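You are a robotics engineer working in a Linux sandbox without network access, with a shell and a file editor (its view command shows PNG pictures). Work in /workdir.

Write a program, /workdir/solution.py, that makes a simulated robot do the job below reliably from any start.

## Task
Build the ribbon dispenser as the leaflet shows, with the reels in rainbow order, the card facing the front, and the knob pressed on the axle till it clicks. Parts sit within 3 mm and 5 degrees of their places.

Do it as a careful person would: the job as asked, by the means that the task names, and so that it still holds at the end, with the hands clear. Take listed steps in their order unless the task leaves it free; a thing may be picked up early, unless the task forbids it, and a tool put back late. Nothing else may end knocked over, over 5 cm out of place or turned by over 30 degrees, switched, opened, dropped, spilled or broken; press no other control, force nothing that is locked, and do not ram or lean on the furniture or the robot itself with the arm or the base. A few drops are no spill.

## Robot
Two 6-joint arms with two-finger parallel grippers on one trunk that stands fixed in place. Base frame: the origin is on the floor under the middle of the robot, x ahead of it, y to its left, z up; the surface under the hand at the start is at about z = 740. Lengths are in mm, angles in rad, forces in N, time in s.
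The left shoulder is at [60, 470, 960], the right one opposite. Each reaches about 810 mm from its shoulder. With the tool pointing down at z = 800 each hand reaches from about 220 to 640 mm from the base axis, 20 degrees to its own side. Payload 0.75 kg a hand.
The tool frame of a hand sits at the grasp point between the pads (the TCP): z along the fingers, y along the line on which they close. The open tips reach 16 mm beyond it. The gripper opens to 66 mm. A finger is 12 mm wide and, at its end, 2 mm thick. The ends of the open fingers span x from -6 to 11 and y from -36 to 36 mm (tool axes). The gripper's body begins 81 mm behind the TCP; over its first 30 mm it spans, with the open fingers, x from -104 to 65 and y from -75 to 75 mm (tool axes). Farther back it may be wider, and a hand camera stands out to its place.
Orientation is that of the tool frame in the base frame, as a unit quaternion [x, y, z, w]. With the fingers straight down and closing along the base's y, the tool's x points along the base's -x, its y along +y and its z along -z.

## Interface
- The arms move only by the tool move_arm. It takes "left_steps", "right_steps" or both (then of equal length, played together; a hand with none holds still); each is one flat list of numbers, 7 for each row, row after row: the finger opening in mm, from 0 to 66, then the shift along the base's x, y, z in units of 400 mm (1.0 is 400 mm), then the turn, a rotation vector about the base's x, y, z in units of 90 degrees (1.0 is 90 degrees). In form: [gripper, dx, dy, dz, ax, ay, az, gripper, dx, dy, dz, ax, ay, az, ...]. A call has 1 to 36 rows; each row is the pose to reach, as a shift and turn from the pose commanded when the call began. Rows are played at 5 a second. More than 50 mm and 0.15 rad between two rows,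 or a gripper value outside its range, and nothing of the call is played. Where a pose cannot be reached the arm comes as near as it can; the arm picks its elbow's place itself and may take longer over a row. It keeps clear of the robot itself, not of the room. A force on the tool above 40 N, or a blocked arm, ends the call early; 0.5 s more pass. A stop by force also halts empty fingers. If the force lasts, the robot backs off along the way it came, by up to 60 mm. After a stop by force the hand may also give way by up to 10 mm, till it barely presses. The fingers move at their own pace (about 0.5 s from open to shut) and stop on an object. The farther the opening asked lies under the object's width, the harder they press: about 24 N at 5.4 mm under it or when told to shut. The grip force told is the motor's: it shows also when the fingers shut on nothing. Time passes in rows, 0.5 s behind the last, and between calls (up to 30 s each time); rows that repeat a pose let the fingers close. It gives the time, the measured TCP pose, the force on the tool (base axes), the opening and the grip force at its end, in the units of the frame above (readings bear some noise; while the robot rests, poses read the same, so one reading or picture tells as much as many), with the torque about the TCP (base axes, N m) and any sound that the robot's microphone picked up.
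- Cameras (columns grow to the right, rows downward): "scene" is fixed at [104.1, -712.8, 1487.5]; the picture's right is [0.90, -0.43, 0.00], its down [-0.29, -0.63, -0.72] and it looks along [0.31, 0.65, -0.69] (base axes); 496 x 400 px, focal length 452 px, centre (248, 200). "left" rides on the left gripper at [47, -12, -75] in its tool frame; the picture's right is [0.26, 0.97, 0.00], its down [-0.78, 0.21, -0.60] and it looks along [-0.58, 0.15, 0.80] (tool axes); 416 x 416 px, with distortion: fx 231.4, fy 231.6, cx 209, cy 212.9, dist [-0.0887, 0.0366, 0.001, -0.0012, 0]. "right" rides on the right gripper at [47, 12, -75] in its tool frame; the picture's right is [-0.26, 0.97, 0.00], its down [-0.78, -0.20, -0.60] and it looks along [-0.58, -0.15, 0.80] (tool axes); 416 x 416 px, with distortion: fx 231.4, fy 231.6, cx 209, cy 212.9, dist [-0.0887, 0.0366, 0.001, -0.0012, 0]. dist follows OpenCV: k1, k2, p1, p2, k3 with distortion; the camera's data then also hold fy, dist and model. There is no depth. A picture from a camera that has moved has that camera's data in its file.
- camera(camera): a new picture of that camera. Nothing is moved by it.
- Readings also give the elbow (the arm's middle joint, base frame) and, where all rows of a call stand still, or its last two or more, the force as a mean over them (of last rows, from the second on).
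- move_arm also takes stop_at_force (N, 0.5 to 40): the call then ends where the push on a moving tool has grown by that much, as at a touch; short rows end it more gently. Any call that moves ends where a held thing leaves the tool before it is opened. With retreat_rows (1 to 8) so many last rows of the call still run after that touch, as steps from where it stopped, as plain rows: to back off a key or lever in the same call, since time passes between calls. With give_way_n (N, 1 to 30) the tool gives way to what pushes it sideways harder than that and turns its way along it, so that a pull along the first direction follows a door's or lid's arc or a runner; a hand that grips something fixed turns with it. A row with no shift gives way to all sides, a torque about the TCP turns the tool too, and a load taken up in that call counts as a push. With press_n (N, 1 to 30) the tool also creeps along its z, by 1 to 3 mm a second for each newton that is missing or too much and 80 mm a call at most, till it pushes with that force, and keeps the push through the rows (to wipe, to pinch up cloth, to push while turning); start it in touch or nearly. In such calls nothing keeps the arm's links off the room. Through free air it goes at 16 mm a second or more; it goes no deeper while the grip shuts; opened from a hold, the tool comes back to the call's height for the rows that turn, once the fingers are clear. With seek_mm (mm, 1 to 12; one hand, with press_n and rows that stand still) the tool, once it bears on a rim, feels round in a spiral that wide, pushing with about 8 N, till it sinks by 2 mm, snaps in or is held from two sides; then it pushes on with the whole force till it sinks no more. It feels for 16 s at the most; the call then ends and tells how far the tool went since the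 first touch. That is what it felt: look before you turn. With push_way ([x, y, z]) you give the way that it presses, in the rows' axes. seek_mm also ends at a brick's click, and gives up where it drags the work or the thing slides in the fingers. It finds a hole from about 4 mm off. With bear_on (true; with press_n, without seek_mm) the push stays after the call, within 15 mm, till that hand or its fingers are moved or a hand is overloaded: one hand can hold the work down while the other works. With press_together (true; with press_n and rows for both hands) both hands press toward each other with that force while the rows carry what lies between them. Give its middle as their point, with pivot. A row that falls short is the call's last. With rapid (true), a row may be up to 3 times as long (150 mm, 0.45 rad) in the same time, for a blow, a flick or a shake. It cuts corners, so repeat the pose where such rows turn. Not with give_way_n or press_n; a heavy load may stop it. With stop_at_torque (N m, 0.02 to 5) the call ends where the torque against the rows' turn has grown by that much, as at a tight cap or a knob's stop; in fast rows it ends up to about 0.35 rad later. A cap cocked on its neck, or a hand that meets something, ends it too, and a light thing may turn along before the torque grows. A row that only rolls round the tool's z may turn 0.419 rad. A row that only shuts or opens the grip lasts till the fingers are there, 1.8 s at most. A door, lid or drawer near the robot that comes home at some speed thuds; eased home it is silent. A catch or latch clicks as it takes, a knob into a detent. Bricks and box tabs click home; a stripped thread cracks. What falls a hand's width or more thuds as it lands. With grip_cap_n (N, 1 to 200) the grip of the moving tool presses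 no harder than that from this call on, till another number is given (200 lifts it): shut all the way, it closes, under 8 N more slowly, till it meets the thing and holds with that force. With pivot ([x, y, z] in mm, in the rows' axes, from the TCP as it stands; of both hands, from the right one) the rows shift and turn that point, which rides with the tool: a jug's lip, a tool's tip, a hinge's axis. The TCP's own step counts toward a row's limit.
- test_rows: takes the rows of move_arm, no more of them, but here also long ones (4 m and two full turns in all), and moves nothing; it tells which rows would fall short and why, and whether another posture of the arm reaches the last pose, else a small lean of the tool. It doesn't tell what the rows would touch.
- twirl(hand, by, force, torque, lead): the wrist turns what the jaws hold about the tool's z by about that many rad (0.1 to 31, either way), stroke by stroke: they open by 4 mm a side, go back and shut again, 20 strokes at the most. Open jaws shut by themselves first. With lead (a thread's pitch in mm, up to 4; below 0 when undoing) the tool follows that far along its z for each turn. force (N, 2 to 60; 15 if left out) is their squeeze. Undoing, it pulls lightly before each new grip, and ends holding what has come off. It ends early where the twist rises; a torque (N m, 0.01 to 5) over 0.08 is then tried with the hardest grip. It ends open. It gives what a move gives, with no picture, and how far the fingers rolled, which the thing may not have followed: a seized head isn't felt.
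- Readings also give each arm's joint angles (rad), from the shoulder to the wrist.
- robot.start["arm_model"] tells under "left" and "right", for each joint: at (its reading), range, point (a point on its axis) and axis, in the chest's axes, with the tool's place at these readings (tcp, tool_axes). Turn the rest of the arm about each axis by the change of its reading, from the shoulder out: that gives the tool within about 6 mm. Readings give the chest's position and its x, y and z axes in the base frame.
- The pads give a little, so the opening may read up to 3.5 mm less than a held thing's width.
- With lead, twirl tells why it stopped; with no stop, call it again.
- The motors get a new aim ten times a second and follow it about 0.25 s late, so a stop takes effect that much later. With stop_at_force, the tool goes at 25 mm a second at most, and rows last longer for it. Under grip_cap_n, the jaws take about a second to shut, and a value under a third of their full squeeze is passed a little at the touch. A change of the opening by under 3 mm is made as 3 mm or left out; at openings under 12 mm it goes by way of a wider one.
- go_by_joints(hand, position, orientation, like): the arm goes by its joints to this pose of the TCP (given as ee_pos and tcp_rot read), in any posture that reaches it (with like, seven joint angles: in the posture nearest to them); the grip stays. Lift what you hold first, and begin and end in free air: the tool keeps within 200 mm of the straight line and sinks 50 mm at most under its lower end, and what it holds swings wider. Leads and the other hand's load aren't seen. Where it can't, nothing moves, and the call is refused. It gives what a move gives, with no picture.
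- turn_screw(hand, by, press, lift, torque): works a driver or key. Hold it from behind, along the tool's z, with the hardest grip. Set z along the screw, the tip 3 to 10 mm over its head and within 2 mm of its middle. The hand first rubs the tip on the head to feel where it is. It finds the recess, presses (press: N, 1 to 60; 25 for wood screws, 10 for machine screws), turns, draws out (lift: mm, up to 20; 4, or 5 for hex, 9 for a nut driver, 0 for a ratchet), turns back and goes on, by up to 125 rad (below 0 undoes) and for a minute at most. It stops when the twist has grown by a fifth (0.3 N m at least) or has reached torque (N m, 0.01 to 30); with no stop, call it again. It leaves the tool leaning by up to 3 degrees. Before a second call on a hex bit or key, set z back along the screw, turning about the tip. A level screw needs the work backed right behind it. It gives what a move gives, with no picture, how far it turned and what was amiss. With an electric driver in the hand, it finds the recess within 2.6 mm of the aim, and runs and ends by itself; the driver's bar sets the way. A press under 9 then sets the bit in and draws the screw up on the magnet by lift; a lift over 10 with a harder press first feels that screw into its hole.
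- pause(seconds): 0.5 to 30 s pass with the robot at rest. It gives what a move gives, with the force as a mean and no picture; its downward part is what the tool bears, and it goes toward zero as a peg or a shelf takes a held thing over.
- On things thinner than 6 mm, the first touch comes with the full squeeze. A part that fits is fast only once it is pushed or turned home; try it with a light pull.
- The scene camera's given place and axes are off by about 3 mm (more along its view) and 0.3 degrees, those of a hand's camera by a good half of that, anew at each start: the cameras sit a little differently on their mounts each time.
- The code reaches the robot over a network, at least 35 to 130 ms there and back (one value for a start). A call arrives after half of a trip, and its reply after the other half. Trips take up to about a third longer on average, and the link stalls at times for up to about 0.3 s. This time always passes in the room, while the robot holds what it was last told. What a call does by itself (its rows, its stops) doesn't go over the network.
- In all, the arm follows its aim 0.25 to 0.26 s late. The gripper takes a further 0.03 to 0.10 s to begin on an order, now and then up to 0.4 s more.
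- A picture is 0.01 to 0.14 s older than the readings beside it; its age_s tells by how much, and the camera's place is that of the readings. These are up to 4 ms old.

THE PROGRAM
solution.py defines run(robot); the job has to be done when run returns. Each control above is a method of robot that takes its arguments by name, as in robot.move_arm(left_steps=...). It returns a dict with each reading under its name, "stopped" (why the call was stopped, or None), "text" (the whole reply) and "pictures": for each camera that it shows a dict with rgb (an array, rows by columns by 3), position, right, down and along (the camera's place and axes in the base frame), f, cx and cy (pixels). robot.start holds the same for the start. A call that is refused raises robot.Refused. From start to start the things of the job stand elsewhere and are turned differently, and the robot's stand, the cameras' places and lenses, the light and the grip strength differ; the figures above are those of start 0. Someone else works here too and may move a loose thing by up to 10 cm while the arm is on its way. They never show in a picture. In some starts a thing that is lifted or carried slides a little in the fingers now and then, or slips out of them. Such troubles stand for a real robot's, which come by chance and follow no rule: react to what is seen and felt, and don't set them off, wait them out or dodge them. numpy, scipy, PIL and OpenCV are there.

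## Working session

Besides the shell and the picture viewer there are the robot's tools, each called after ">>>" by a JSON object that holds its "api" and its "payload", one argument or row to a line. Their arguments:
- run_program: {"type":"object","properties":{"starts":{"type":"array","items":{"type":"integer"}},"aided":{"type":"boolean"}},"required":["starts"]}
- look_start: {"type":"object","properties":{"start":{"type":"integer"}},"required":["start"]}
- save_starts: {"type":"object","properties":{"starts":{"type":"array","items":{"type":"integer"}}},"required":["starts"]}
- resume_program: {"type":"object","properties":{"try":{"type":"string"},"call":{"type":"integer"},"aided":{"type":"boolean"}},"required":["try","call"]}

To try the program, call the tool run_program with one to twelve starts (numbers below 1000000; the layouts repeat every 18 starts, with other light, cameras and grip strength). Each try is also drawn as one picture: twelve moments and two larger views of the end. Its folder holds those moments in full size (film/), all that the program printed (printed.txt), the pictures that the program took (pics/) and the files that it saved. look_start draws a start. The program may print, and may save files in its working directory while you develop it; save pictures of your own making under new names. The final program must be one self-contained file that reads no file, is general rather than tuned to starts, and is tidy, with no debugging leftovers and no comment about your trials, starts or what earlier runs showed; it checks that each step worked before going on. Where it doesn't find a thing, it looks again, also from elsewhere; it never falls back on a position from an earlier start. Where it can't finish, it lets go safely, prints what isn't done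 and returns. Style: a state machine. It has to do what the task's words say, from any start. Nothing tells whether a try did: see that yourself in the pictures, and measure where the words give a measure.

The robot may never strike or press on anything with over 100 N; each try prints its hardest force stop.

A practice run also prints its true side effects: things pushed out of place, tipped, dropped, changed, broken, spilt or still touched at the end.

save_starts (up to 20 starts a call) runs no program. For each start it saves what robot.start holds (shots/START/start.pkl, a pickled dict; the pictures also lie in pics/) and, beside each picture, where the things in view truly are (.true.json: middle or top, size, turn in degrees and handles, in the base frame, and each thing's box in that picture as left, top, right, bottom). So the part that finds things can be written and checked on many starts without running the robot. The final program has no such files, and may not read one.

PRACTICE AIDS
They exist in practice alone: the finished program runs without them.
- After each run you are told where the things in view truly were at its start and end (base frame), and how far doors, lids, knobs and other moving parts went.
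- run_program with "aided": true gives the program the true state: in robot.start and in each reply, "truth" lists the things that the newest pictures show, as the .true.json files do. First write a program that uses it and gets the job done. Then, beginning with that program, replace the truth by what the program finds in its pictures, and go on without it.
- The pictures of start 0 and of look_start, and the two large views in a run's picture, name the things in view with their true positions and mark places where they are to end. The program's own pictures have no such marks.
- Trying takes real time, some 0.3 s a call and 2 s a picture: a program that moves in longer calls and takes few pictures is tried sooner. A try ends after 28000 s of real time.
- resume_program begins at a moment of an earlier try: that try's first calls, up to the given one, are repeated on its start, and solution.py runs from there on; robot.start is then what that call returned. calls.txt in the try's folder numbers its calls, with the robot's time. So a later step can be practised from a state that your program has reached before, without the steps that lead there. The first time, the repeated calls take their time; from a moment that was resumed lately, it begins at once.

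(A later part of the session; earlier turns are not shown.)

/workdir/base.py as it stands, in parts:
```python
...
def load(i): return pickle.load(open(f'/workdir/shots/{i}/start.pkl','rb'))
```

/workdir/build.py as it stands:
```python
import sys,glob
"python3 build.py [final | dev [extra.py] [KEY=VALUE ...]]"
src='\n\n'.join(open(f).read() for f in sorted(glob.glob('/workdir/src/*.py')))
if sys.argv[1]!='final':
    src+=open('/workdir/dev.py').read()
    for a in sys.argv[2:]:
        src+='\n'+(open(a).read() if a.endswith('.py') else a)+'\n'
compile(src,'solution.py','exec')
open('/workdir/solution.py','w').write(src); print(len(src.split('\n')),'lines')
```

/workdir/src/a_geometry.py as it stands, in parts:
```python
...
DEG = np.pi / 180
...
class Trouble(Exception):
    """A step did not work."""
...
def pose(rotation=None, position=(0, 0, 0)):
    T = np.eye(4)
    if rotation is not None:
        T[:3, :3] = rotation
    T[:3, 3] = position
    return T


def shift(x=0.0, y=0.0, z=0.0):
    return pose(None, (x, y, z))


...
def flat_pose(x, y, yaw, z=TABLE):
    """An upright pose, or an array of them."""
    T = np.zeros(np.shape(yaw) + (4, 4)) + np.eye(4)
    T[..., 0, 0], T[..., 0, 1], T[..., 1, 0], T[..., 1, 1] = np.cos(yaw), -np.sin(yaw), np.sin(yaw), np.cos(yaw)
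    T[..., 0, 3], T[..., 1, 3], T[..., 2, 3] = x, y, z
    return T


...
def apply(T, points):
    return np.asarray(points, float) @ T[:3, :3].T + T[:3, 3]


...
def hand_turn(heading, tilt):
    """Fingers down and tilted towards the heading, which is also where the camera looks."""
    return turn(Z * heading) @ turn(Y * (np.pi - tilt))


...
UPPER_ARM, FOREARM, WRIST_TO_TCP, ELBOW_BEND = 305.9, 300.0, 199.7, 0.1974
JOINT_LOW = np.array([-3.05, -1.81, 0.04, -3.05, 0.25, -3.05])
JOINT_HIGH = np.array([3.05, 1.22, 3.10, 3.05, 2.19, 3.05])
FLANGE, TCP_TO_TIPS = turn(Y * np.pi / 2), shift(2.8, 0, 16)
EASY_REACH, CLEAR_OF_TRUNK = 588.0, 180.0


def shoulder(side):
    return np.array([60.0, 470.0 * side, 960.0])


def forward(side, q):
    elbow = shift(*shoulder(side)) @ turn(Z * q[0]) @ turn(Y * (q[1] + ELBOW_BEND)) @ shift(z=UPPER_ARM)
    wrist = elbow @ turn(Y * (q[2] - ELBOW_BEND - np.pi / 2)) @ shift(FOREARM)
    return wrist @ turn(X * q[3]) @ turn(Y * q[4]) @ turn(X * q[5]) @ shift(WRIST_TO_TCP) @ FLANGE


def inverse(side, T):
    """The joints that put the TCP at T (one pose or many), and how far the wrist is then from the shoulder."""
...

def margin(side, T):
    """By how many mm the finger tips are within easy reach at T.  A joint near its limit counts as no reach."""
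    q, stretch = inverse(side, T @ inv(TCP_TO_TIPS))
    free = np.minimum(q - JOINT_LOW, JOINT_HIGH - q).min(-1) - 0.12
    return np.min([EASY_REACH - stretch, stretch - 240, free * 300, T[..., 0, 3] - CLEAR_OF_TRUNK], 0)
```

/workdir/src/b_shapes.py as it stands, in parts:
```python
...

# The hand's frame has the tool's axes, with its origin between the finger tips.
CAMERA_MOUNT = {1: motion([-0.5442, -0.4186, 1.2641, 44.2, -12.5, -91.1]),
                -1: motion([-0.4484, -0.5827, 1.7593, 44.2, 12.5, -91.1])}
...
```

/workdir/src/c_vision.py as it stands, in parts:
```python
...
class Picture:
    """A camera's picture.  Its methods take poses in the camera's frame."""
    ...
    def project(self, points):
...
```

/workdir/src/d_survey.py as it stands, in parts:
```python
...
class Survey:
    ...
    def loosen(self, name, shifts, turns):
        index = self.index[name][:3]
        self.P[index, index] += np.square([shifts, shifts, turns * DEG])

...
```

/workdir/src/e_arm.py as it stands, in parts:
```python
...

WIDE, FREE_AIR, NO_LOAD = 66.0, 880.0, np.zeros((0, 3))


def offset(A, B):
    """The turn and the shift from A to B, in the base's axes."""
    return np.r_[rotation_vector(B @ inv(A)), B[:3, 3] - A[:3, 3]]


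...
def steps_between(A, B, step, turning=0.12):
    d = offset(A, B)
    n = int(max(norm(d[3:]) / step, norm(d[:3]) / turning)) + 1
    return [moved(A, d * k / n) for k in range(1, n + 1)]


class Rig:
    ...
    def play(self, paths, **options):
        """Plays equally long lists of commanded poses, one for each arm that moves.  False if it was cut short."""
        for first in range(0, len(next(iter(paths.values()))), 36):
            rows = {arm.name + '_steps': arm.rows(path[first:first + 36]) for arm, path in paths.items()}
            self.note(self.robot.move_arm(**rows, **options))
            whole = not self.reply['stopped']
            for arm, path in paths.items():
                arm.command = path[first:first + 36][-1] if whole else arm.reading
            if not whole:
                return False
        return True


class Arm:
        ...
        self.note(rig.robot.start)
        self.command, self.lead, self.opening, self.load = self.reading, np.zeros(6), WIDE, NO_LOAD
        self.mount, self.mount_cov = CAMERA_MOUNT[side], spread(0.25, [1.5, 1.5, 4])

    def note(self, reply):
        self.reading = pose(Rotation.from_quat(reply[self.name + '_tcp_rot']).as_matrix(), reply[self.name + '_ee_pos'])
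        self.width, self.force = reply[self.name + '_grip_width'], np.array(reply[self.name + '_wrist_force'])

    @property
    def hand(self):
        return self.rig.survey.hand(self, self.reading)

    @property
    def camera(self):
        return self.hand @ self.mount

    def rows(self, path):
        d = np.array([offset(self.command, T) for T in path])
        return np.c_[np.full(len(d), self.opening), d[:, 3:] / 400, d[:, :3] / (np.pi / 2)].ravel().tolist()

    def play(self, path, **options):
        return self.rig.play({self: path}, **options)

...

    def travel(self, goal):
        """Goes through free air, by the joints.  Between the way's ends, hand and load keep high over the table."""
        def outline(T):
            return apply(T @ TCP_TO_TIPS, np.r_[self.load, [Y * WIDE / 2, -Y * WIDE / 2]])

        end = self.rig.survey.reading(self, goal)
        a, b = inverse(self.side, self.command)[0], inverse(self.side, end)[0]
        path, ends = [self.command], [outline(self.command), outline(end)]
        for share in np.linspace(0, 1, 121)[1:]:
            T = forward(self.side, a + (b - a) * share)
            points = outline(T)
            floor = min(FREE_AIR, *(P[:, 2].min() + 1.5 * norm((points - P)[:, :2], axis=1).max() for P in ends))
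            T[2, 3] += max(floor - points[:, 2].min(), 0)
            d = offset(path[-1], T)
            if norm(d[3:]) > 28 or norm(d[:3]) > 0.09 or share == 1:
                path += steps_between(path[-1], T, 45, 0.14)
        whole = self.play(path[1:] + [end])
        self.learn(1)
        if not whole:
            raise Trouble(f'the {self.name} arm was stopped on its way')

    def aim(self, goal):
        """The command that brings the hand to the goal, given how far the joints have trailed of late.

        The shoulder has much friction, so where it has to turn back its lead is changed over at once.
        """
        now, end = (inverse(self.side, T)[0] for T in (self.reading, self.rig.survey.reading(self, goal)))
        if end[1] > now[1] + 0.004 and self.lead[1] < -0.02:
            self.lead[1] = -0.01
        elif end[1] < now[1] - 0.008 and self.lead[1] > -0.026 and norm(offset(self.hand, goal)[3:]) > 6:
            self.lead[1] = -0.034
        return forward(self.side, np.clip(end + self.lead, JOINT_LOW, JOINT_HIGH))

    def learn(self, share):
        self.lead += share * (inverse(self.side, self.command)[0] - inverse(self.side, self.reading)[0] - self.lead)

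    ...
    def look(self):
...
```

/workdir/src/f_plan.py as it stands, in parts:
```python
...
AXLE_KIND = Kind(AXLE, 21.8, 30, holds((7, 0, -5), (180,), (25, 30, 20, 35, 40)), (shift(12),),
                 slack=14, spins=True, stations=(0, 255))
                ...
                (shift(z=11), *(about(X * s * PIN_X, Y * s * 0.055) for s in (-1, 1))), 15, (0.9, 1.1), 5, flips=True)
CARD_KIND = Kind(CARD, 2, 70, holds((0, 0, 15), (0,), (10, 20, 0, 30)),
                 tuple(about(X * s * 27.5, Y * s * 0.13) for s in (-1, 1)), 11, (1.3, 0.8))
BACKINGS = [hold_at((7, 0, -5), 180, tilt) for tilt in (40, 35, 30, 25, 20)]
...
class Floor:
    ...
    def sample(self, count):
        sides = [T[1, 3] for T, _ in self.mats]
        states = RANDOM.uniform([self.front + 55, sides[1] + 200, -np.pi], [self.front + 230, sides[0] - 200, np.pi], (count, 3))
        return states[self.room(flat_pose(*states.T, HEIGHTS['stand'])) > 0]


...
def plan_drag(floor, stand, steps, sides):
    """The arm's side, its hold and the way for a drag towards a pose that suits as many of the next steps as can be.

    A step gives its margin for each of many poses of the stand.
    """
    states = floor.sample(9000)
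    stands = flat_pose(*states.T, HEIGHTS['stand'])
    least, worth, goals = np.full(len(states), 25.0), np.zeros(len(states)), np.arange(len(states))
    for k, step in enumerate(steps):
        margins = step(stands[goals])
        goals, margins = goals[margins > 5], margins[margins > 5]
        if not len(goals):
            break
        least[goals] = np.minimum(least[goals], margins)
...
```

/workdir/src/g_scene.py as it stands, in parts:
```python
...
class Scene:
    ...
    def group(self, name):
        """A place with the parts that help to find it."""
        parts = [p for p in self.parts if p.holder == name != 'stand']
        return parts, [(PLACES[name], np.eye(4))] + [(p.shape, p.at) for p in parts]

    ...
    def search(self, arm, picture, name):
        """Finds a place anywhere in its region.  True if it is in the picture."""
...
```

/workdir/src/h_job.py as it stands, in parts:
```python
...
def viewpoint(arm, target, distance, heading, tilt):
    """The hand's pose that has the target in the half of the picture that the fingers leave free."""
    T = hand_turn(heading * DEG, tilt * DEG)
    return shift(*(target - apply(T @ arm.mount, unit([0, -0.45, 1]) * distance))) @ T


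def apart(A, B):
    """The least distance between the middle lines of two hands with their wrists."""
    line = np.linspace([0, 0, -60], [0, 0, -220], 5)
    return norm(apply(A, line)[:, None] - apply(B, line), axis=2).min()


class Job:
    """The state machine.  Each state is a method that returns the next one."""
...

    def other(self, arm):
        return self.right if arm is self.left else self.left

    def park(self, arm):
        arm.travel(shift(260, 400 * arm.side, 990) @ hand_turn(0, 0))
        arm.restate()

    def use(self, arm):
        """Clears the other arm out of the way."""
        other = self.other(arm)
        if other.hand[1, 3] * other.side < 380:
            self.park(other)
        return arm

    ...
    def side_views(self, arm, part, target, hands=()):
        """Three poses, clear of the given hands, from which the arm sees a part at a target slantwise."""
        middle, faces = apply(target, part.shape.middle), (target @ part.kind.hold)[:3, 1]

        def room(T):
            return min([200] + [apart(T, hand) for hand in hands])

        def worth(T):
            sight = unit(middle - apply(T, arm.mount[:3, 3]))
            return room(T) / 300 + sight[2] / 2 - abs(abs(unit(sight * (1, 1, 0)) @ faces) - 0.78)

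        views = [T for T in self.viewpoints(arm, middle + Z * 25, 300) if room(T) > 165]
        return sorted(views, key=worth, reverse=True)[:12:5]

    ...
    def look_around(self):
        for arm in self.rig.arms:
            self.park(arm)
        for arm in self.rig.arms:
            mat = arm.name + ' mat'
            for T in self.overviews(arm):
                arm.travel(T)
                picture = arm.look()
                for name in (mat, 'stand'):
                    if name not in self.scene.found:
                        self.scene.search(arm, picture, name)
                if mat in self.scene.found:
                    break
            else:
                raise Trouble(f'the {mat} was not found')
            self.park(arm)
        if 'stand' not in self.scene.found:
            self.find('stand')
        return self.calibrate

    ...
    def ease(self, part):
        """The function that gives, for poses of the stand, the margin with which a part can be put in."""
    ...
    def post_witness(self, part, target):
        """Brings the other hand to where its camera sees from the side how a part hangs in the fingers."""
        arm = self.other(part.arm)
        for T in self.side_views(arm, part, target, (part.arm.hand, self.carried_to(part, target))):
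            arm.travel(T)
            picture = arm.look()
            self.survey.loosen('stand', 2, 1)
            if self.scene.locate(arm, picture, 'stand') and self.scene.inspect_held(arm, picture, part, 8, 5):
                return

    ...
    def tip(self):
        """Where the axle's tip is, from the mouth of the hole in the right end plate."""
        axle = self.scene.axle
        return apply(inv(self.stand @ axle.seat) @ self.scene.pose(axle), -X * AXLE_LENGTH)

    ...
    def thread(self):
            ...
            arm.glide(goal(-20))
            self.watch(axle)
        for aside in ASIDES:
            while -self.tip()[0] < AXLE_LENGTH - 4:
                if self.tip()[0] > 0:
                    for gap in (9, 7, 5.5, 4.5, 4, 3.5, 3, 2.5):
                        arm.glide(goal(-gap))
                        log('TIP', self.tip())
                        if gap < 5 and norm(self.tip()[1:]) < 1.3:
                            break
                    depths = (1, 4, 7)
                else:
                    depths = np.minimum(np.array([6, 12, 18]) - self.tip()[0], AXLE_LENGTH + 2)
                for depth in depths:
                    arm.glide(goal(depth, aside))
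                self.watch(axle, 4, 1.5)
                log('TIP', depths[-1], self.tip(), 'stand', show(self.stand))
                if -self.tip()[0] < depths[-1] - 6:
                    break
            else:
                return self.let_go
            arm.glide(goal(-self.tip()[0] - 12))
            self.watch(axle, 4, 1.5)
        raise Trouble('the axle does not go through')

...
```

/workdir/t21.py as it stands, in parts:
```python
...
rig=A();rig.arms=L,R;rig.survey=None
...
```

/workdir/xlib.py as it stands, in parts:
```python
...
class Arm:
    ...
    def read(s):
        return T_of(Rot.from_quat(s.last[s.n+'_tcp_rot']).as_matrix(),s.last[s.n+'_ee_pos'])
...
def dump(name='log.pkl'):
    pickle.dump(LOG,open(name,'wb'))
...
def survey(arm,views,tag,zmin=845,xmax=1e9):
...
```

View /workdir/tmp/m.png

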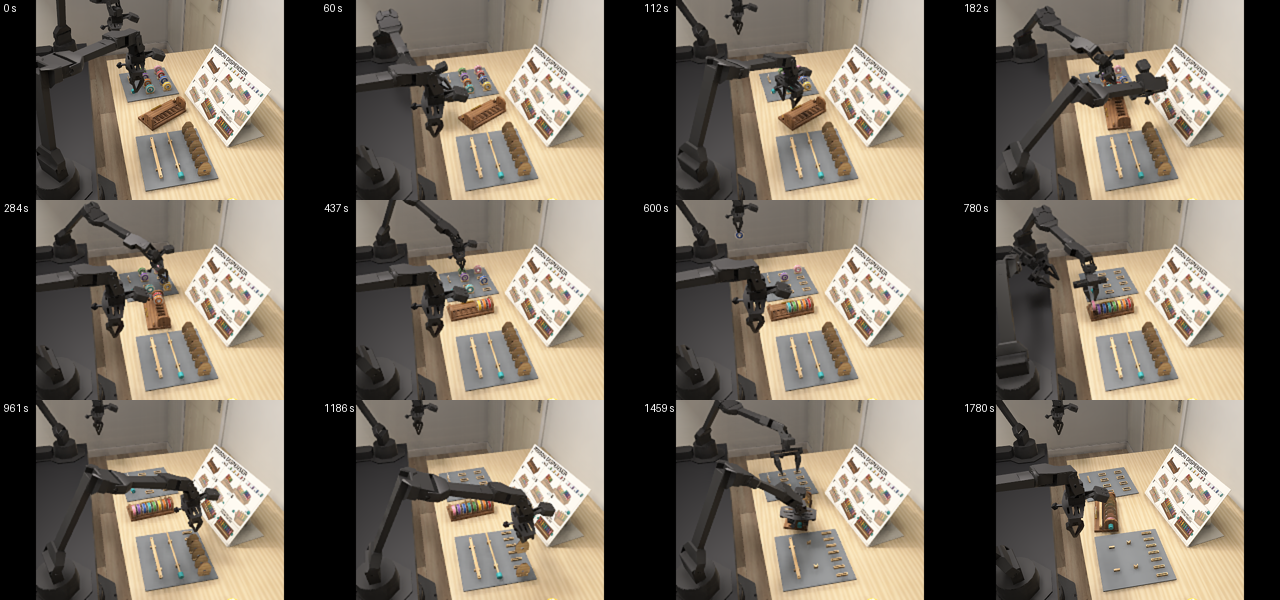

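```bash
cd /workdir && cat > tmp/x2.py <<'E'
def probe(self):
    L, R = self.left, self.right
    self.park(L); self.park(R)
    out = []
    for heading, tilt in ((0,0),(90,0),(-90,0),(150,0),(0,20),(0,40),(45,40),(90,30),(-45,30),(-90,30),(0,-20),(0,60)):
        for z in (770, 820, 870, 920, 980):
            for y in (0, -150, -300):
                xs = np.arange(380, 30, -10)
                path = [shift(x, y, z) @ hand_turn(heading * DEG, tilt * DEG) @ inv(TCP_TO_TIPS) for x in xs]
                try:
                    t = self.rig.robot.test_rows(right_steps=R.rows(path))['text']
                except self.rig.robot.Refused as e:
                    t = 'REFUSED ' + str(e)
                out.append((heading, tilt, z, y, xs, t))
    pickle.dump(out, open('probe.pkl', 'wb'))
    shots = []
    for h in (0, 90, 160, -70):
        R.travel(shift(400, -190, 900) @ hand_turn(h * DEG, 0))
        L.travel(viewpoint(L, np.array([400, -190, 1010.]), 380, -80, 35))
        p = L.look(); shots.append((p.image, p.focal, p.centre, p.lens, L.camera, R.hand, R.reading, self.rig.reply['right_elbow']))
    pickle.dump(shots, open('hand.pkl', 'wb'))
probe.__name__='look_around'; Job.look_around = probe
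E
python3 build.py dev tmp/x2.py
```

```text
1835 lines
```

>>> {"api": "run_program", "payload": {
  "starts": [0]
}}

```text
start 0: the program ran to its end; ended at 55 s after 201 calls; force stops 0; side effects: none; picture: runs/034_start0/film.png
truly, at the start (base frame, mm): ribbon stand middle [409.0, -47.0, 776.0], turned 149.0 degrees; ribbon reel middle [515.0, 331.0, 772.0], turned 179.0 degrees; ribbon reel middle [419.0, 272.0, 772.0], turned 179.0 degrees; ribbon reel middle [514.0, 211.0, 772.0], turned 179.0 degrees; ribbon reel middle [420.0, 392.0, 772.0], turned 179.0 degrees; ribbon reel middle [419.0, 212.0, 772.0], turned 179.0 degrees; ribbon reel middle [514.0, 271.0, 772.0], turned 179.0 degrees; ribbon reel middle [420.0, 332.0, 772.0], turned 179.0 degrees; ribbon reel middle [515.0, 391.0, 772.0], turned 179.0 degrees; plywood divider middle [525.0, -212.0, 782.0], turned 2.0 degrees; plywood divider middle [526.0, -250.0, 782.0], turned 2.0 degrees; plywood divider middle [528.0, -288.0, 782.0], turned 2.0 degrees; plywood divider middle [529.0, -326.0, 782.0], turned 2.0 degrees; plywood divider middle [530.0, -364.0, 782.0], turned 2.0 degrees; plywood divider middle [532.0, -402.0, 782.0], turned 2.0 degrees; plywood divider middle [533.0, -440.0, 782.0], turned 2.0 degrees
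truly, at the end (base frame, mm): ribbon stand middle [409.0, -47.0, 776.0], turned 149.0 degrees; ribbon reel middle [515.0, 331.0, 772.0], turned 179.0 degrees; ribbon reel middle [420.0, 392.0, 772.0], turned 179.0 degrees; ribbon reel middle [420.0, 332.0, 772.0], turned 179.0 degrees; ribbon reel middle [515.0, 391.0, 772.0], turned 179.0 degrees; plywood divider middle [525.0, -212.0, 782.0], turned 2.0 degrees; plywood divider middle [526.0, -250.0, 782.0], turned 2.0 degrees; plywood divider middle [528.0, -288.0, 782.0], turned 2.0 degrees; plywood divider middle [529.0, -326.0, 782.0], turned 2.0 degrees; plywood divider middle [530.0, -364.0, 782.0], turned 2.0 degrees; plywood divider middle [532.0, -402.0, 782.0], turned 2.0 degrees; plywood divider middle [533.0, -440.0, 782.0], turned 2.0 degrees; axle rod middle [438.0, -329.0, 763.0], turned -178.0 degrees; guide bar middle [364.0, -331.0, 760.0], turned -88.0 degrees; divider board middle [439.0, -329.0, 753.0], turned -88.0 degrees; ribbon dispenser leaflet middle [733.0, 45.0, 873.0], turned -90.0 degrees
calls 201 sim 55 s, real 37 s
```

```bash
cd /workdir && python3 - <<'E'
import pickle,re,numpy as np
P=pickle.load(open('runs/034_start0/probe.pkl','rb'))
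print(P[1][5][:900]); print('....'); print(P[76][5][:900])
E
python3 - <<'E'
import pickle,numpy as np,cv2
exec(open('/workdir/src/a_geometry.py').read()); exec(open('/workdir/src/b_shapes.py').read()); exec(open('/workdir/src/c_vision.py').read())
S=pickle.load(open('/workdir/runs/034_start0/hand.pkl','rb')); ims=[]
for img,f,c,lens,cam,hand,reading,elbow in S:
    p=Picture(dict(rgb=img,f=f[0],fy=f[1],cx=c[0],cy=c[1],dist=lens))
    im=cv2.resize((255*(img/255)**0.5).astype(np.uint8),None,fx=2,fy=2,interpolation=cv2.INTER_CUBIC)
    def line(a,b,col):
        P=p.project(apply(inv(cam)@hand,np.linspace(a,b,8)))*2
        cv2.polylines(im,[P.astype(np.int32)],False,col,1,16)
    for z in (-97,-127):
        for a,b in (((-107,-75),(62,-75)),((62,-75),(62,75)),((62,75),(-107,75)),((-107,75),(-107,-75))): line((*a,z),(*b,z),(0,255,0))
    line((0,0,0),(0,0,-216),(255,0,0)); line((-150,0,-160),(100,0,-160),(255,255,0))
    ims.append(im[::-1,::-1,::-1])
cv2.imwrite('/workdir/tmp/m.png',cv2.resize(np.vstack([np.hstack(ims[:2]),np.hstack(ims[2:])]),None,fx=.8,fy=.8))
E
```

```text
right hand would fall short: row 20, 21, 22, 23, 24, 25, 26, 27, 28, 29, 30, 31, 32, 33, 34, 35 (row 20: the arm would meet the robot's body; short by 13.0 mm and 0.0 rad; no clear posture reaches the last pose from here)
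....
right hand would fall short: row 11, 12, 13, 14, 15, 16, 17, 18, 19, 20, 21, 22, 23, 24, 25, 26, 27, 28, 29, 30, 31, 32, 33, 34, 35 (row 11: the arm would meet the robot's body; short by 10.0 mm and 0.0 rad; no clear posture reaches the last pose from here)
```

View /workdir/tmp/m.png

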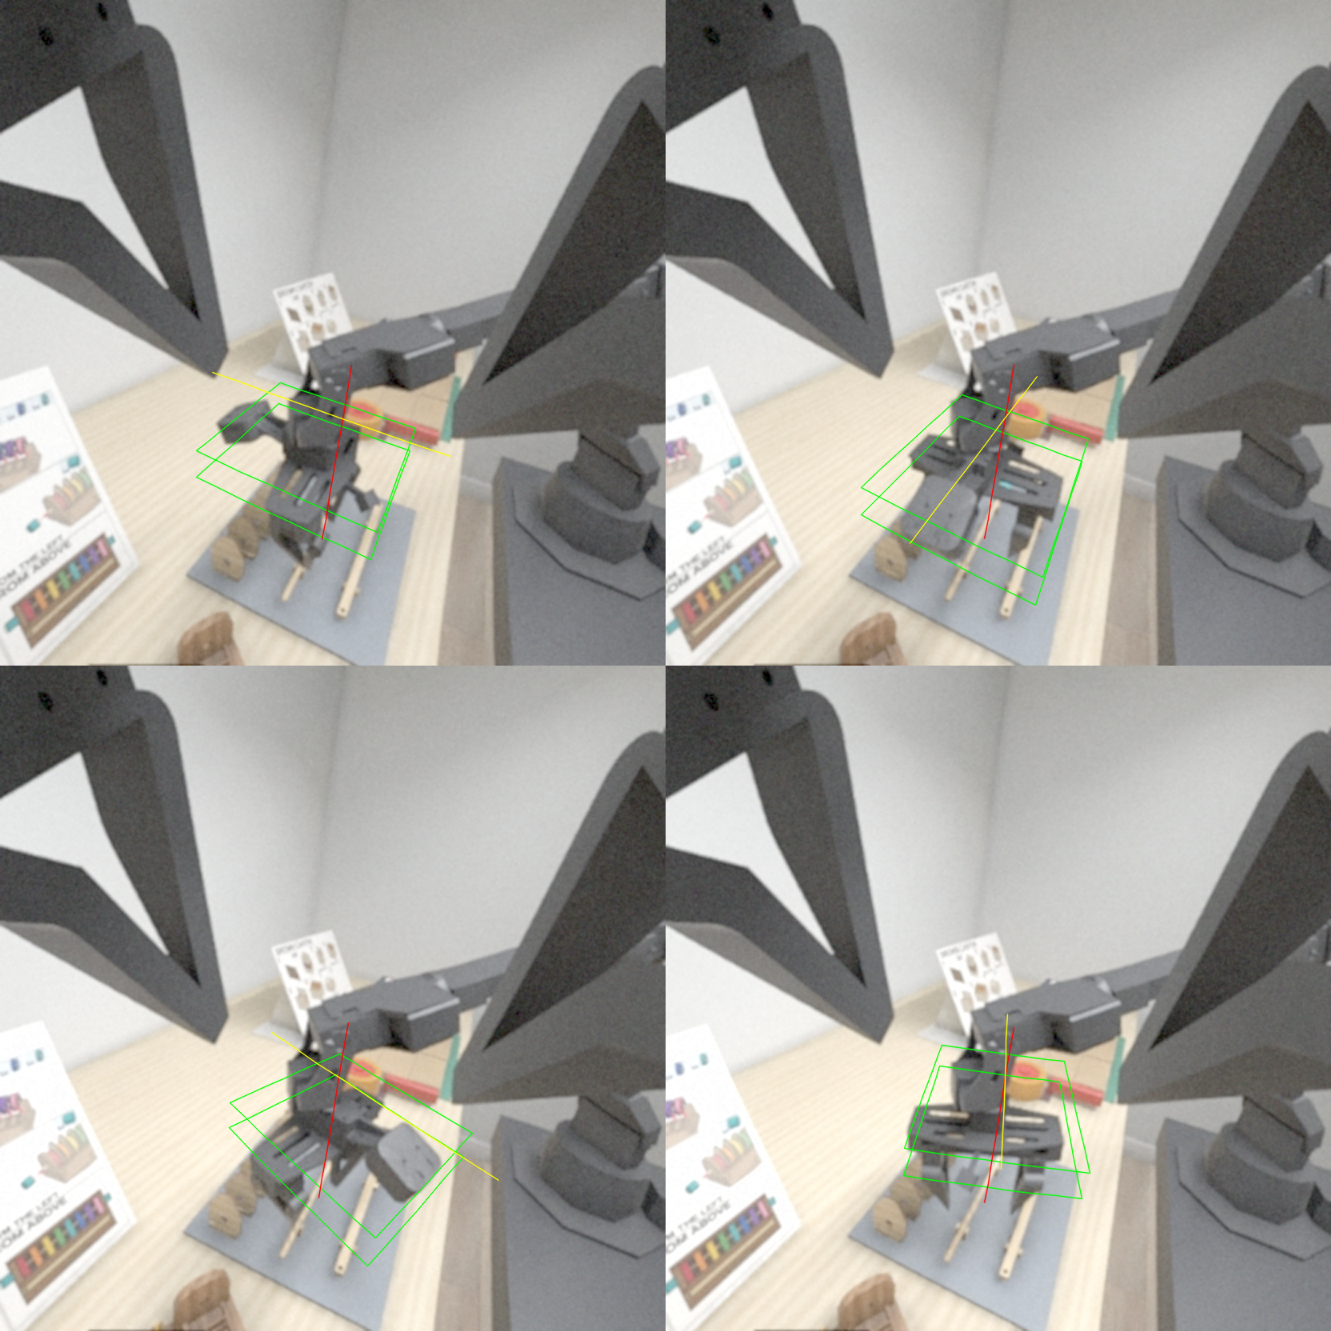

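```bash
cd /workdir && python3 - <<'E'
import pickle,re,numpy as np,collections
P=pickle.load(open('runs/034_start0/probe.pkl','rb'))
tab=collections.defaultdict(dict)
for h,t,z,y,xs,txt in P:
    m=re.search(r'\(row (\d+): ([^;]*); short by ([\d.]+) mm',txt)
    if not m: v='-' if 'REFUSED' not in txt else 'R'
    else:
        k=int(m.group(1))-1; why=m.group(2)
        v='%d%s'%(xs[k]+(5 if 'body' in why else 0),'' if 'body' in why else why.split()[-1][:3])
    tab[h,t][z,y]=v
for k,d in tab.items():
    print(str(k).ljust(10),' | '.join(' '.join(d[z,y].rjust(6) for y in (0,-150,-300)) for z in (770,820,870,920,980)))
E
```

```text
(0, 0)        195    195    195 |    185    185    185 |      -      -      - |      -      -      - | 380str      -      -
(90, 0)       235    235    235 |    215    215    215 |      -      -      - |      -      -      - | 380str      -      -
(-90, 0)      235    235    235 |    215    215    215 |  80sho  70sho  60sho |  80sho  70sho  60sho | 380str  70sho  60sho
(150, 0)      225    225    225 |    205    205    205 |      -      -      - |      -      -      - | 380str      -      -
(0, 20)       255    255    255 |    195    195    195 |      -      -      - |      -      -      - |      -      -      -
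(0, 40)       285    285    285 |    205    205    205 |      -      -      - |      -      -      - |      -      -      -
(45, 40)      275 380pos 290sho |    225    225 220sho |      -      -    115 |      -      -      - |      -      -      -
(90, 30)      235    235    235 |    215    215    215 |      -      -     85 |      -      -      - |      -      -      -
(-45, 30)     255    255    255 |    225    225    225 |      -      -      - | 380str      -      - | 380str      -      -
(-90, 30)  380sho    235    235 | 380sho    215    215 | 380str  80sho  80sho | 380sho  80sho  70sho | 380sho  80sho  70sho
(0, -20)   380sho    185    185 | 380sho    185    185 | 380str      -      - | 380str      -      - | 380str      -      -
(0, 60)       355    355 380sho |    295    295    295 |      -      -    135 |      -      -      - |      -      -      -
```

```bash
cd /workdir && python3 - <<'E'
def sub(f, a, b):
    s=open(f).read(); assert s.count(a)==1, (f, a, s.count(a)); open(f,'w').write(s.replace(a,b))
sub('src/a_geometry.py',"EASY_REACH, CLEAR_OF_TRUNK = 588.0, 180.0\n","""EASY_REACH, TRUNK_FRONT, TRUNK_TOP = 588.0, 162.0, 862.0

# The hand's frame has the tool's axes, with its origin between the finger tips.  These balls cover the open hand.
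HAND_BALLS = np.array([(0, s * y, z, radius) for s in (-1, 1) for y, z, radius in ((38, -12, 14), (47, -48, 26), (50, -100, 32))]
                      + [(0, 0, -100, 32), (46, 0, -95, 24), (-72, 0, -138, 42), (0, 0, -145, 40), (0, 0, -185, 40)], float)
ARM_RADII = np.r_[HAND_BALLS[:, 3], [45] * 12]
""")
s=open('src/a_geometry.py').read()
a=s.index("def margin(side, T):")
s=s[:a]+'''def hand_balls(T):
    return HAND_BALLS[:, :3] @ np.swapaxes(T[..., :3, :3], -1, -2) + T[..., None, :3, 3]


def arm_balls(side, T):
    """The middles of balls that cover an arm whose hand is at T (one pose or many)."""
    tcp = T @ inv(TCP_TO_TIPS)
    waist, lean = np.moveaxis(inverse(side, tcp)[0][..., :2] + (0, ELBOW_BEND), -1, 0)
    upper = UPPER_ARM * np.stack([np.cos(waist) * np.sin(lean), np.sin(waist) * np.sin(lean), np.cos(lean)], -1)
    elbow, wrist = shoulder(side) + upper, tcp[..., :3, 3] - WRIST_TO_TCP * tcp[..., :3, 2]
    return np.concatenate([hand_balls(T), np.linspace(wrist, elbow, 8, axis=-2),
                           np.linspace(elbow, elbow - upper, 6, axis=-2)[..., 1:5, :]], -2)


def apart(side, T, other):
    """The gap between an arm whose hand is at T (one pose or many) and the other arm."""
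    gaps = norm(arm_balls(side, T)[..., None, :] - arm_balls(-side, other)[..., None, :, :], axis=-1)
    return (gaps - ARM_RADII - ARM_RADII[:, None]).min((-1, -2))


def margin(side, T):
    """By how many mm the finger tips are within easy reach at T.  A joint near its limit counts as no reach."""
    q, stretch = inverse(side, T @ inv(TCP_TO_TIPS))
    free = np.minimum(q - JOINT_LOW, JOINT_HIGH - q).min(-1) - 0.12
    balls = hand_balls(T)
    trunk = (np.maximum(balls[..., 0] - TRUNK_FRONT, balls[..., 2] - TRUNK_TOP) - HAND_BALLS[:, 3]).min(-1)
    return np.min([EASY_REACH - stretch, stretch - 240, free * 300, trunk - 10], 0)
'''
open('src/a_geometry.py','w').write(s)
sub('src/b_shapes.py',"# The hand's frame has the tool's axes, with its origin between the finger tips.\n","")
E
cat > t41.py <<'E'
import pickle,re,numpy as np,collections,glob
exec(open('src/a_geometry.py').read())
P=pickle.load(open('runs/034_start0/probe.pkl','rb'))
res=collections.defaultdict(list)
for h,t,z,y,xs,txt in P:
    m=re.search(r'\(row (\d+): ([^;]*); short by ([\d.]+) mm',txt)
    if m and 'body' in m.group(2):
        x=xs[int(m.group(1))-1]
        T=shift(x,y,z)@hand_turn(h*DEG,t*DEG); b=hand_balls(T)
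        res[h,t].append((z,int((np.maximum(b[:,0]-TRUNK_FRONT,b[:,2]-TRUNK_TOP)-HAND_BALLS[:,3]).min())))
for k,v in res.items(): print(k,sorted(set(v)))
for f in sorted(glob.glob('runs/03[23]*/rec.pkl')+glob.glob('runs/026*/rec.pkl')):
    r=pickle.load(open(f,'rb')); g=[]
    for c in r:
        d=c[3]
        if 'left_ee_pos' not in d: continue
        L,R=(pose(Rotation.from_quat(d[n+'_tcp_rot']).as_matrix(),d[n+'_ee_pos'])@TCP_TO_TIPS for n in('left','right'))
        g.append((int(apart(1,L,R)),c[0]))
    print(f,sorted(g)[:6], np.percentile([x[0] for x in g],[5,25,50]))
E
python3 t41.py
```

```text
(0, 0) [(770, -21), (820, -8)]
(90, 0) [(770, -14), (820, -20)]
(-90, 0) [(770, -14), (820, -20)]
(150, 0) [(770, 1), (820, -11)]
(0, 20) [(770, -11), (820, -14)]
(0, 40) [(770, -15), (820, -22)]
(45, 40) [(770, -4), (820, -23), (870, 3)]
(90, 30) [(770, -14), (820, -25), (870, 4)]
(-45, 30) [(770, -14), (820, -18)]
(-90, 30) [(770, -14), (820, -25)]
(0, -20) [(770, -10), (820, 8)]
(0, 60) [(770, -12), (820, -9), (870, -8)]
runs/026_start18/rec.pkl [(30, 505), (31, 498), (31, 499), (31, 502), (31, 503), (31, 504)] [102. 113. 221.]
runs/032_start18/rec.pkl [(103, 1273), (104, 1269), (104, 1270), (104, 1271), (104, 1272), (105, 1264)] [105. 117. 208.]
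runs/033_start19/rec.pkl [(82, 1060), (82, 1061), (82, 1062), (82, 1065), (86, 1059), (88, 939)] [102. 132. 359.]
runs/033_start20/rec.pkl [(52, 682), (53, 666), (53, 667), (53, 668), (53, 671), (53, 672)] [ 59.45 119.   229.5 ]
runs/033_start21/rec.pkl [(-13, 440), (-9, 442), (2, 441), (46, 488), (46, 489), (47, 487)] [ 61.  115.  297.5]
runs/033_start22/rec.pkl [(101, 107), (102, 108), (107, 112), (107, 131), (108, 130), (110, 113)] [114.8 398.  517. ]
```

```bash
cd /workdir && python3 - <<'E'
def sub(f, a, b):
    s=open(f).read(); assert s.count(a)==1, (f, a, s.count(a)); open(f,'w').write(s.replace(a,b))
s=open('src/e_arm.py').read()
a=s.index("    def travel(self, goal):"); b=s.index("    def aim(self, goal):")
s=s[:a]+'''    def leg(self, start, end):
        """The commands from a pose to another by the joints.  Between the ends, hand and load keep high over the table."""
        def outline(T):
            return apply(T @ TCP_TO_TIPS, np.r_[self.load, [Y * WIDE / 2, -Y * WIDE / 2]])

        a, b = inverse(self.side, start)[0], inverse(self.side, end)[0]
        path, ends = [start], [outline(start), outline(end)]
        for share in np.linspace(0, 1, 121)[1:]:
            T = forward(self.side, a + (b - a) * share)
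            points = outline(T)
            floor = min(FREE_AIR, *(P[:, 2].min() + 1.5 * norm((points - P)[:, :2], axis=1).max() for P in ends))
            T[2, 3] += max(floor - points[:, 2].min(), 0)
            d = offset(path[-1], T)
            if norm(d[3:]) > 28 or norm(d[:3]) > 0.09 or share == 1:
                path += steps_between(path[-1], T, 45, 0.14)
        return path[1:]

    def way_to(self, goal):
        """The commands that lead to a goal clear of the other arm, directly or round it; None if there are none."""
        start, end = self.command, self.rig.survey.reading(self, goal)
        for detour in [None] + [shift(x, y * self.side, z) @ T for x, y, z in DETOURS for T in (end, start)]:
            if detour is None or margin(self.side, detour @ TCP_TO_TIPS) > 0:
                path = self.leg(start, end) if detour is None else self.leg(start, detour) + self.leg(detour, end)
                gaps = apart(self.side, np.array([start] + path) @ TCP_TO_TIPS, self.other.reading @ TCP_TO_TIPS)
                if gaps.min() > min(30, gaps[0] - 6, max(gaps[-1] - 6, 10)):
                    return path
        return None

    def travel(self, goal):
        """Goes through free air."""
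        path = self.way_to(goal)
        if path is None:
            raise Trouble(f'the {self.name} arm does not get past the other')
        whole = self.play(path + path[-1:])
        self.learn(1)
        if not whole:
            raise Trouble(f'the {self.name} arm was stopped on its way')

'''+s[b:]
open('src/e_arm.py','w').write(s)
sub('src/e_arm.py',"WIDE, FREE_AIR, NO_LOAD = 66.0, 880.0, np.zeros((0, 3))\n","""WIDE, FREE_AIR, NO_LOAD = 66.0, 880.0, np.zeros((0, 3))
DETOURS = [(-70, 70, 30), (-100, 0, 30), (0, 110, 30), (70, 90, 30), (-100, 160, 60), (-150, 60, 60), (0, 220, 60)]
""")
sub('src/e_arm.py',"""    @property
    def camera(self):""","""    @property
    def other(self):
        return self.rig.right if self is self.rig.left else self.rig.left

    @property
    def camera(self):""")
sub('src/e_arm.py',"""                arm.command = path[first:first + 36][-1] if whole else arm.reading
""","""                arm.command = path[first:first + 36][-1] if whole else arm.reading
                if whole and f'{arm.name} hand out of reach' in self.reply['text']:
                    arm.command = forward(arm.side, inverse(arm.side, arm.reading)[0] + arm.lead)
""")
sub('src/h_job.py','''def apart(A, B):
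    """The least distance between the middle lines of two hands with their wrists."""
    line = np.linspace([0, 0, -60], [0, 0, -220], 5)
    return norm(apply(A, line)[:, None] - apply(B, line), axis=2).min()


''','')
sub('src/h_job.py','''    def other(self, arm):
        return self.right if arm is self.left else self.left

''','')
sub('src/h_job.py','''        other = self.other(arm)
        if other.hand[1, 3] * other.side < 380:
            self.park(other)
''','''        if arm.other.hand[1, 3] * arm.other.side < 380:
            self.park(arm.other)
''')
s=open('src/h_job.py').read()
s=s.replace("self.other(part.arm)","part.arm.other").replace("self.other(arm)","arm.other")
open('src/h_job.py','w').write(s)
sub('src/h_job.py',"            return min([200] + [apart(T, hand) for hand in hands])","            return min([100] + [apart(arm.side, T, hand) for hand in hands])")
sub('src/h_job.py',"if room(T) > 165]","if room(T) > 45]")
sub('src/h_job.py','''            arm.travel(T)
            picture = arm.look()
            self.survey.loosen('stand', 2, 1)
''','''            if not arm.way_to(T):
                continue
            arm.travel(T)
            picture = arm.look()
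            self.survey.loosen('stand', 2, 1)
''')
sub('src/f_plan.py',"for s in (-1, 1)), 11, (1.3, 0.8))","for s in (-1, 1)), 11, (1.3, 0.8), 13)")
sub('src/h_job.py','''                        if gap < 5 and norm(self.tip()[1:]) < 1.3:
                            break
''','''                        if gap < 5 and norm(self.tip()[1:]) < 1.3:
                            break
                    if norm(self.tip()[1:]) > 4:
                        raise Trouble('the axle does not come to its hole')
''')
sub('src/h_job.py','''                if -self.tip()[0] < depths[-1] - 6:
''','''                if norm(self.tip()[1:]) > 15:
                    raise Trouble('the axle is astray')
                if -self.tip()[0] < depths[-1] - 6:
''')
E
grep -n "self.other" src/h_job.py; cat t21.py
```

```text
from lib import *
from kits import kitpose
class A: pass
L=A();L.name='left';L.side=1;R=A();R.name='right';R.side=-1
rig=A();rig.arms=L,R;rig.survey=None
for i in range(18):
    tr=json.load(open(f'shots/{i}/pics/000_scene.true.json'))['things']; K={'left mat':kitpose(tr,'reel')@turn(-Z*np.pi/2),'right mat':kitpose(tr,'divider')@turn(-Z*np.pi/2)}; st=[t for t in tr if 'stand' in t['name']][0]
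    S=flat_pose(*st['centre'][:2],st['yaw']*DEG,741.5); F=Floor(*K.values()); t=time.time(); sc=Scene(rig)
    rs=[sc.reels[k] for k in (5,2,7,0,3,6,1,4)]
    for k,r in enumerate(rs): r.seat=shift(25*k-87.5,AXLE_Y,AXLE_Z); r.kind=END_REEL_KIND if k in(0,7) else REEL_KIND
    def step(p):
        W=p.kind.ways(p.arm.side,K[p.holder]@p.at)
        if not W: print('NOWAY',p.name,end=' '); return lambda S:np.zeros(S.shape[:-2])+50
        return lambda S:np.max([p.kind.ease(p.arm.side,S@p.seat,h,p.kind.stations) for _,_,h in W],0)
    P=[step(p) for p in rs+sc.parts[8:]]
    print(i,np.r_[S[:2,3],yaw_of(S)/DEG].round(),end=': '); N=0
    for k in range(19):
        n=0
        while P[k](S)<0 and n<6:
            try: side,hold,end=plan_drag(F,S,P[k:])
            except Trouble as e: print(e,end=' '); break
            S=flat_pose(*end,741.5); n+=1; N+=1; print('%d'%k+'LR'[side<0],np.r_[S[:2,3],yaw_of(S)/DEG].round().astype(int),end=' ')
    print(N,round(time.time()-t,1))
```

```bash
cd /workdir && head -c 600 lib.py; python3 - <<'E'
s=open('t21.py').read()
s=s.replace("        return lambda S:np.max([p.kind.ease(p.arm.side,S@p.seat,h,p.kind.stations) for _,_,h in W],0)","""        f=lambda S:np.max([p.kind.ease(p.arm.side,S@p.seat,h,p.kind.stations) for _,_,h in W],0)
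        if p is sc.knob: return lambda S:np.minimum(f(S),np.max([AXLE_KIND.ease(-1,S@sc.axle.seat,h) for h in BACKINGS],0))
        return f""").replace("plan_drag(F,S,P[k:])","plan_drag(F,S,P[k:],[1,-1])")
open('t21.py','w').write(s)
E
OMP_NUM_THREADS=1 python3 t21.py | sed 's/  */ /g; s/\[ /[/g'
```

```text
import pickle,time,json,sys,glob,os
exec('\n'.join(open(f).read() for f in sorted(glob.glob('/workdir/src/*.py'))))
np.set_printoptions(suppress=True,linewidth=200,precision=1)
def readT(r,n): return pose(Rotation.from_quat(r[n+'_tcp_rot']).as_matrix(),r[n+'_ee_pos'])
def moves(run):
    "(call, arm, side, cmd, read before, read after, reply, kwargs)"
    rec=pickle.load(open(run+'/rec.pkl','rb')); st=int(run.split('start')[1])
    out=[]; cmd={}; prev={}
    for c,name,k,r in rec:
        if name!='move_arm': continue
        for n,side in (('left',1),('right',-1)):
            if n+'_steps' 0 [409. -47. 149.]: 0L [401 26 -179] 15R [460 33 -109] 2 1.8
1 [499. -89. -166.]: 0R [422 -91 -110] 5R [495 -92 57] 12R [429 -89 -82] 3 1.1
2 [435. -125. -22.]: 2R [410 -111 39] 15R [413 -99 -78] 2 1.0
3 [503. -91. -154.]: 0R [463 -81 -118] 5R [461 -62 -177] 15R [522 -90 -84] 18R [449 -78 -84] 4 0.8
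4 [540. -135. -82.]: 0R [428 -120 -100] 2R [497 -135 17] 3R [469 -123 55] 14R [464 -158 -73] the stand has no place where the hands reach it 4 1.3
5 [514. 79. 3.]: 7L [454 15 12] 12L [458 30 -74] 2 1.5
6 [444. -39. -62.]: 2R [411 -29 -167] 15R [422 -21 -105] 2 1.1
7 [412. -81. 105.]: 0R [363 8 176] 15R [418 -58 -102] 2 1.4
8 [437. -110. 54.]: 0R [410 -100 29] 15R [400 -103 -66] 2 0.9
9 [484. -16. 57.]: 10R [391 -60 -84] 1 0.7
10 [546. 30. -159.]: 0R [523 46 -138] 8R [467 -24 -75] 2 1.2
11 [409. 12. 161.]: 0L [384 27 174] 15R [445 31 -107] 2 1.6
12 [478. 65. 34.]: 9L [450 13 -10] 14L [461 88 -65] 14L [412 68 -81] 3 1.3
13 [385. -105. 38.]: 15R [363 -110 -60] 1 0.6
14 [425. -132. 55.]: 0R [421 -85 21] 15R [432 -113 -70] 2 0.9
15 [512. -54. -11.]: 3R [508 -22 37] 10R [502 -76 -1] 13L [510 -39 -43] 15L [544 -30 -58] 15L [509 -28 -94] 5 1.1
16 [444. 34. -56.]: 4L [404 -11 -1] 15L [444 28 -73] 2 1.0
17 [493. -130. 162.]: 0R [457 -99 -119] 4R [484 -50 174] 15R [483 -119 -91] 18R [424 -89 -90] 4 1.0
```

```bash
cd /workdir && cat > t42.py <<'E'
exec(open('t21.py').read().split("    print(i,np.r_")[0]+'''
    if i in (4,17,3,15,14,1):
        st=F.sample(60000); SS=flat_pose(*st.T,741.5)
        print(i,len(st),'left mat',K['left mat'][:2,3],'right',K['right mat'][:2,3],[int(P[k](SS).max()) for k in range(19)], st[P[18](SS).argmax()]*[1,1,1/DEG])
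''')
E
OMP_NUM_THREADS=1 python3 t42.py
```

```text
1 12411 left mat [538.  177.5] right [ 562.4 -373. ] [93, 95, 88, 82, 70, 69, 79, 76, 153, 133, 126, 123, 130, 137, 148, 134, 93, 127, 49] [395.1 -86.  -87. ]
3 8930 left mat [525.8 189. ] right [ 573.7 -358. ] [93, 96, 89, 84, 73, 70, 77, 78, 146, 137, 119, 123, 126, 132, 140, 134, 93, 118, 57] [400.7 -72.7 -89.4]
4 13481 left mat [524.5 143.5] right [ 585. -424.] [76, 79, 73, 56, 41, 36, 52, 43, 158, 150, 142, 135, 146, 152, 162, 137, 82, 141, 17] [ 405.2 -116.6  -89.9]
14 17518 left mat [473.  159.5] right [ 525.1 -448. ] [91, 96, 91, 86, 77, 72, 81, 74, 156, 156, 152, 150, 155, 157, 163, 138, 89, 152, 57] [361.3 -95.1 -92.1]
15 8920 left mat [582. 238.] right [ 627.3 -315.1] [104, 107, 101, 86, 70, 85, 98, 101, 116, 108, 97, 99, 101, 108, 113, 117, 103, 91, 71] [439.9 -25.6 -88.5]
17 11881 left mat [537.5 174.5] right [ 580.6 -378. ] [87, 89, 83, 75, 61, 63, 74, 65, 152, 135, 129, 127, 132, 141, 147, 134, 91, 127, 39] [407.3 -90.1 -87.5]
```

```bash
cd /workdir && sed -i 's/holds((0, 0, 15), (0,), (10, 20, 0, 30))/holds((-4, 0, 15), (0,), (10, 20, 0, 30, 35))/; s/floor.sample(9000)/floor.sample(20000)/' src/f_plan.py && OMP_NUM_THREADS=1 python3 t21.py | sed 's/  */ /g; s/\[ /[/g' | cut -c1-150 | grep -E "^(4|3|15|17|12) |no "; python3 build.py dev
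```

```text
3 [503. -91. -154.]: 0R [456 -81 -126] 6R [465 -65 -176] 15R [475 -89 -87] 3 1.4
4 [540. -135. -82.]: 0R [411 -115 -91] 2R [540 -164 23] 2R [467 -117 42] 13R [472 -161 -76] 18R [417 -123 -84] 5 2.9
12 [478. 65. 34.]: 9L [446 0 -5] 14L [462 101 -57] 14L [409 68 -79] 3 2.9
15 [512. -54. -11.]: 3R [504 -29 33] 10R [500 -68 -4] 13L [505 -45 -34] 15L [549 -30 -62] 15L [492 -27 -85] 5 1.9
17 [493. -130. 162.]: 0R [446 -97 -107] 3R [485 -92 -177] 3R [464 -47 -178] 15R [527 -103 -118] 16R [461 -87 -89] 5 2.7
1857 lines
```

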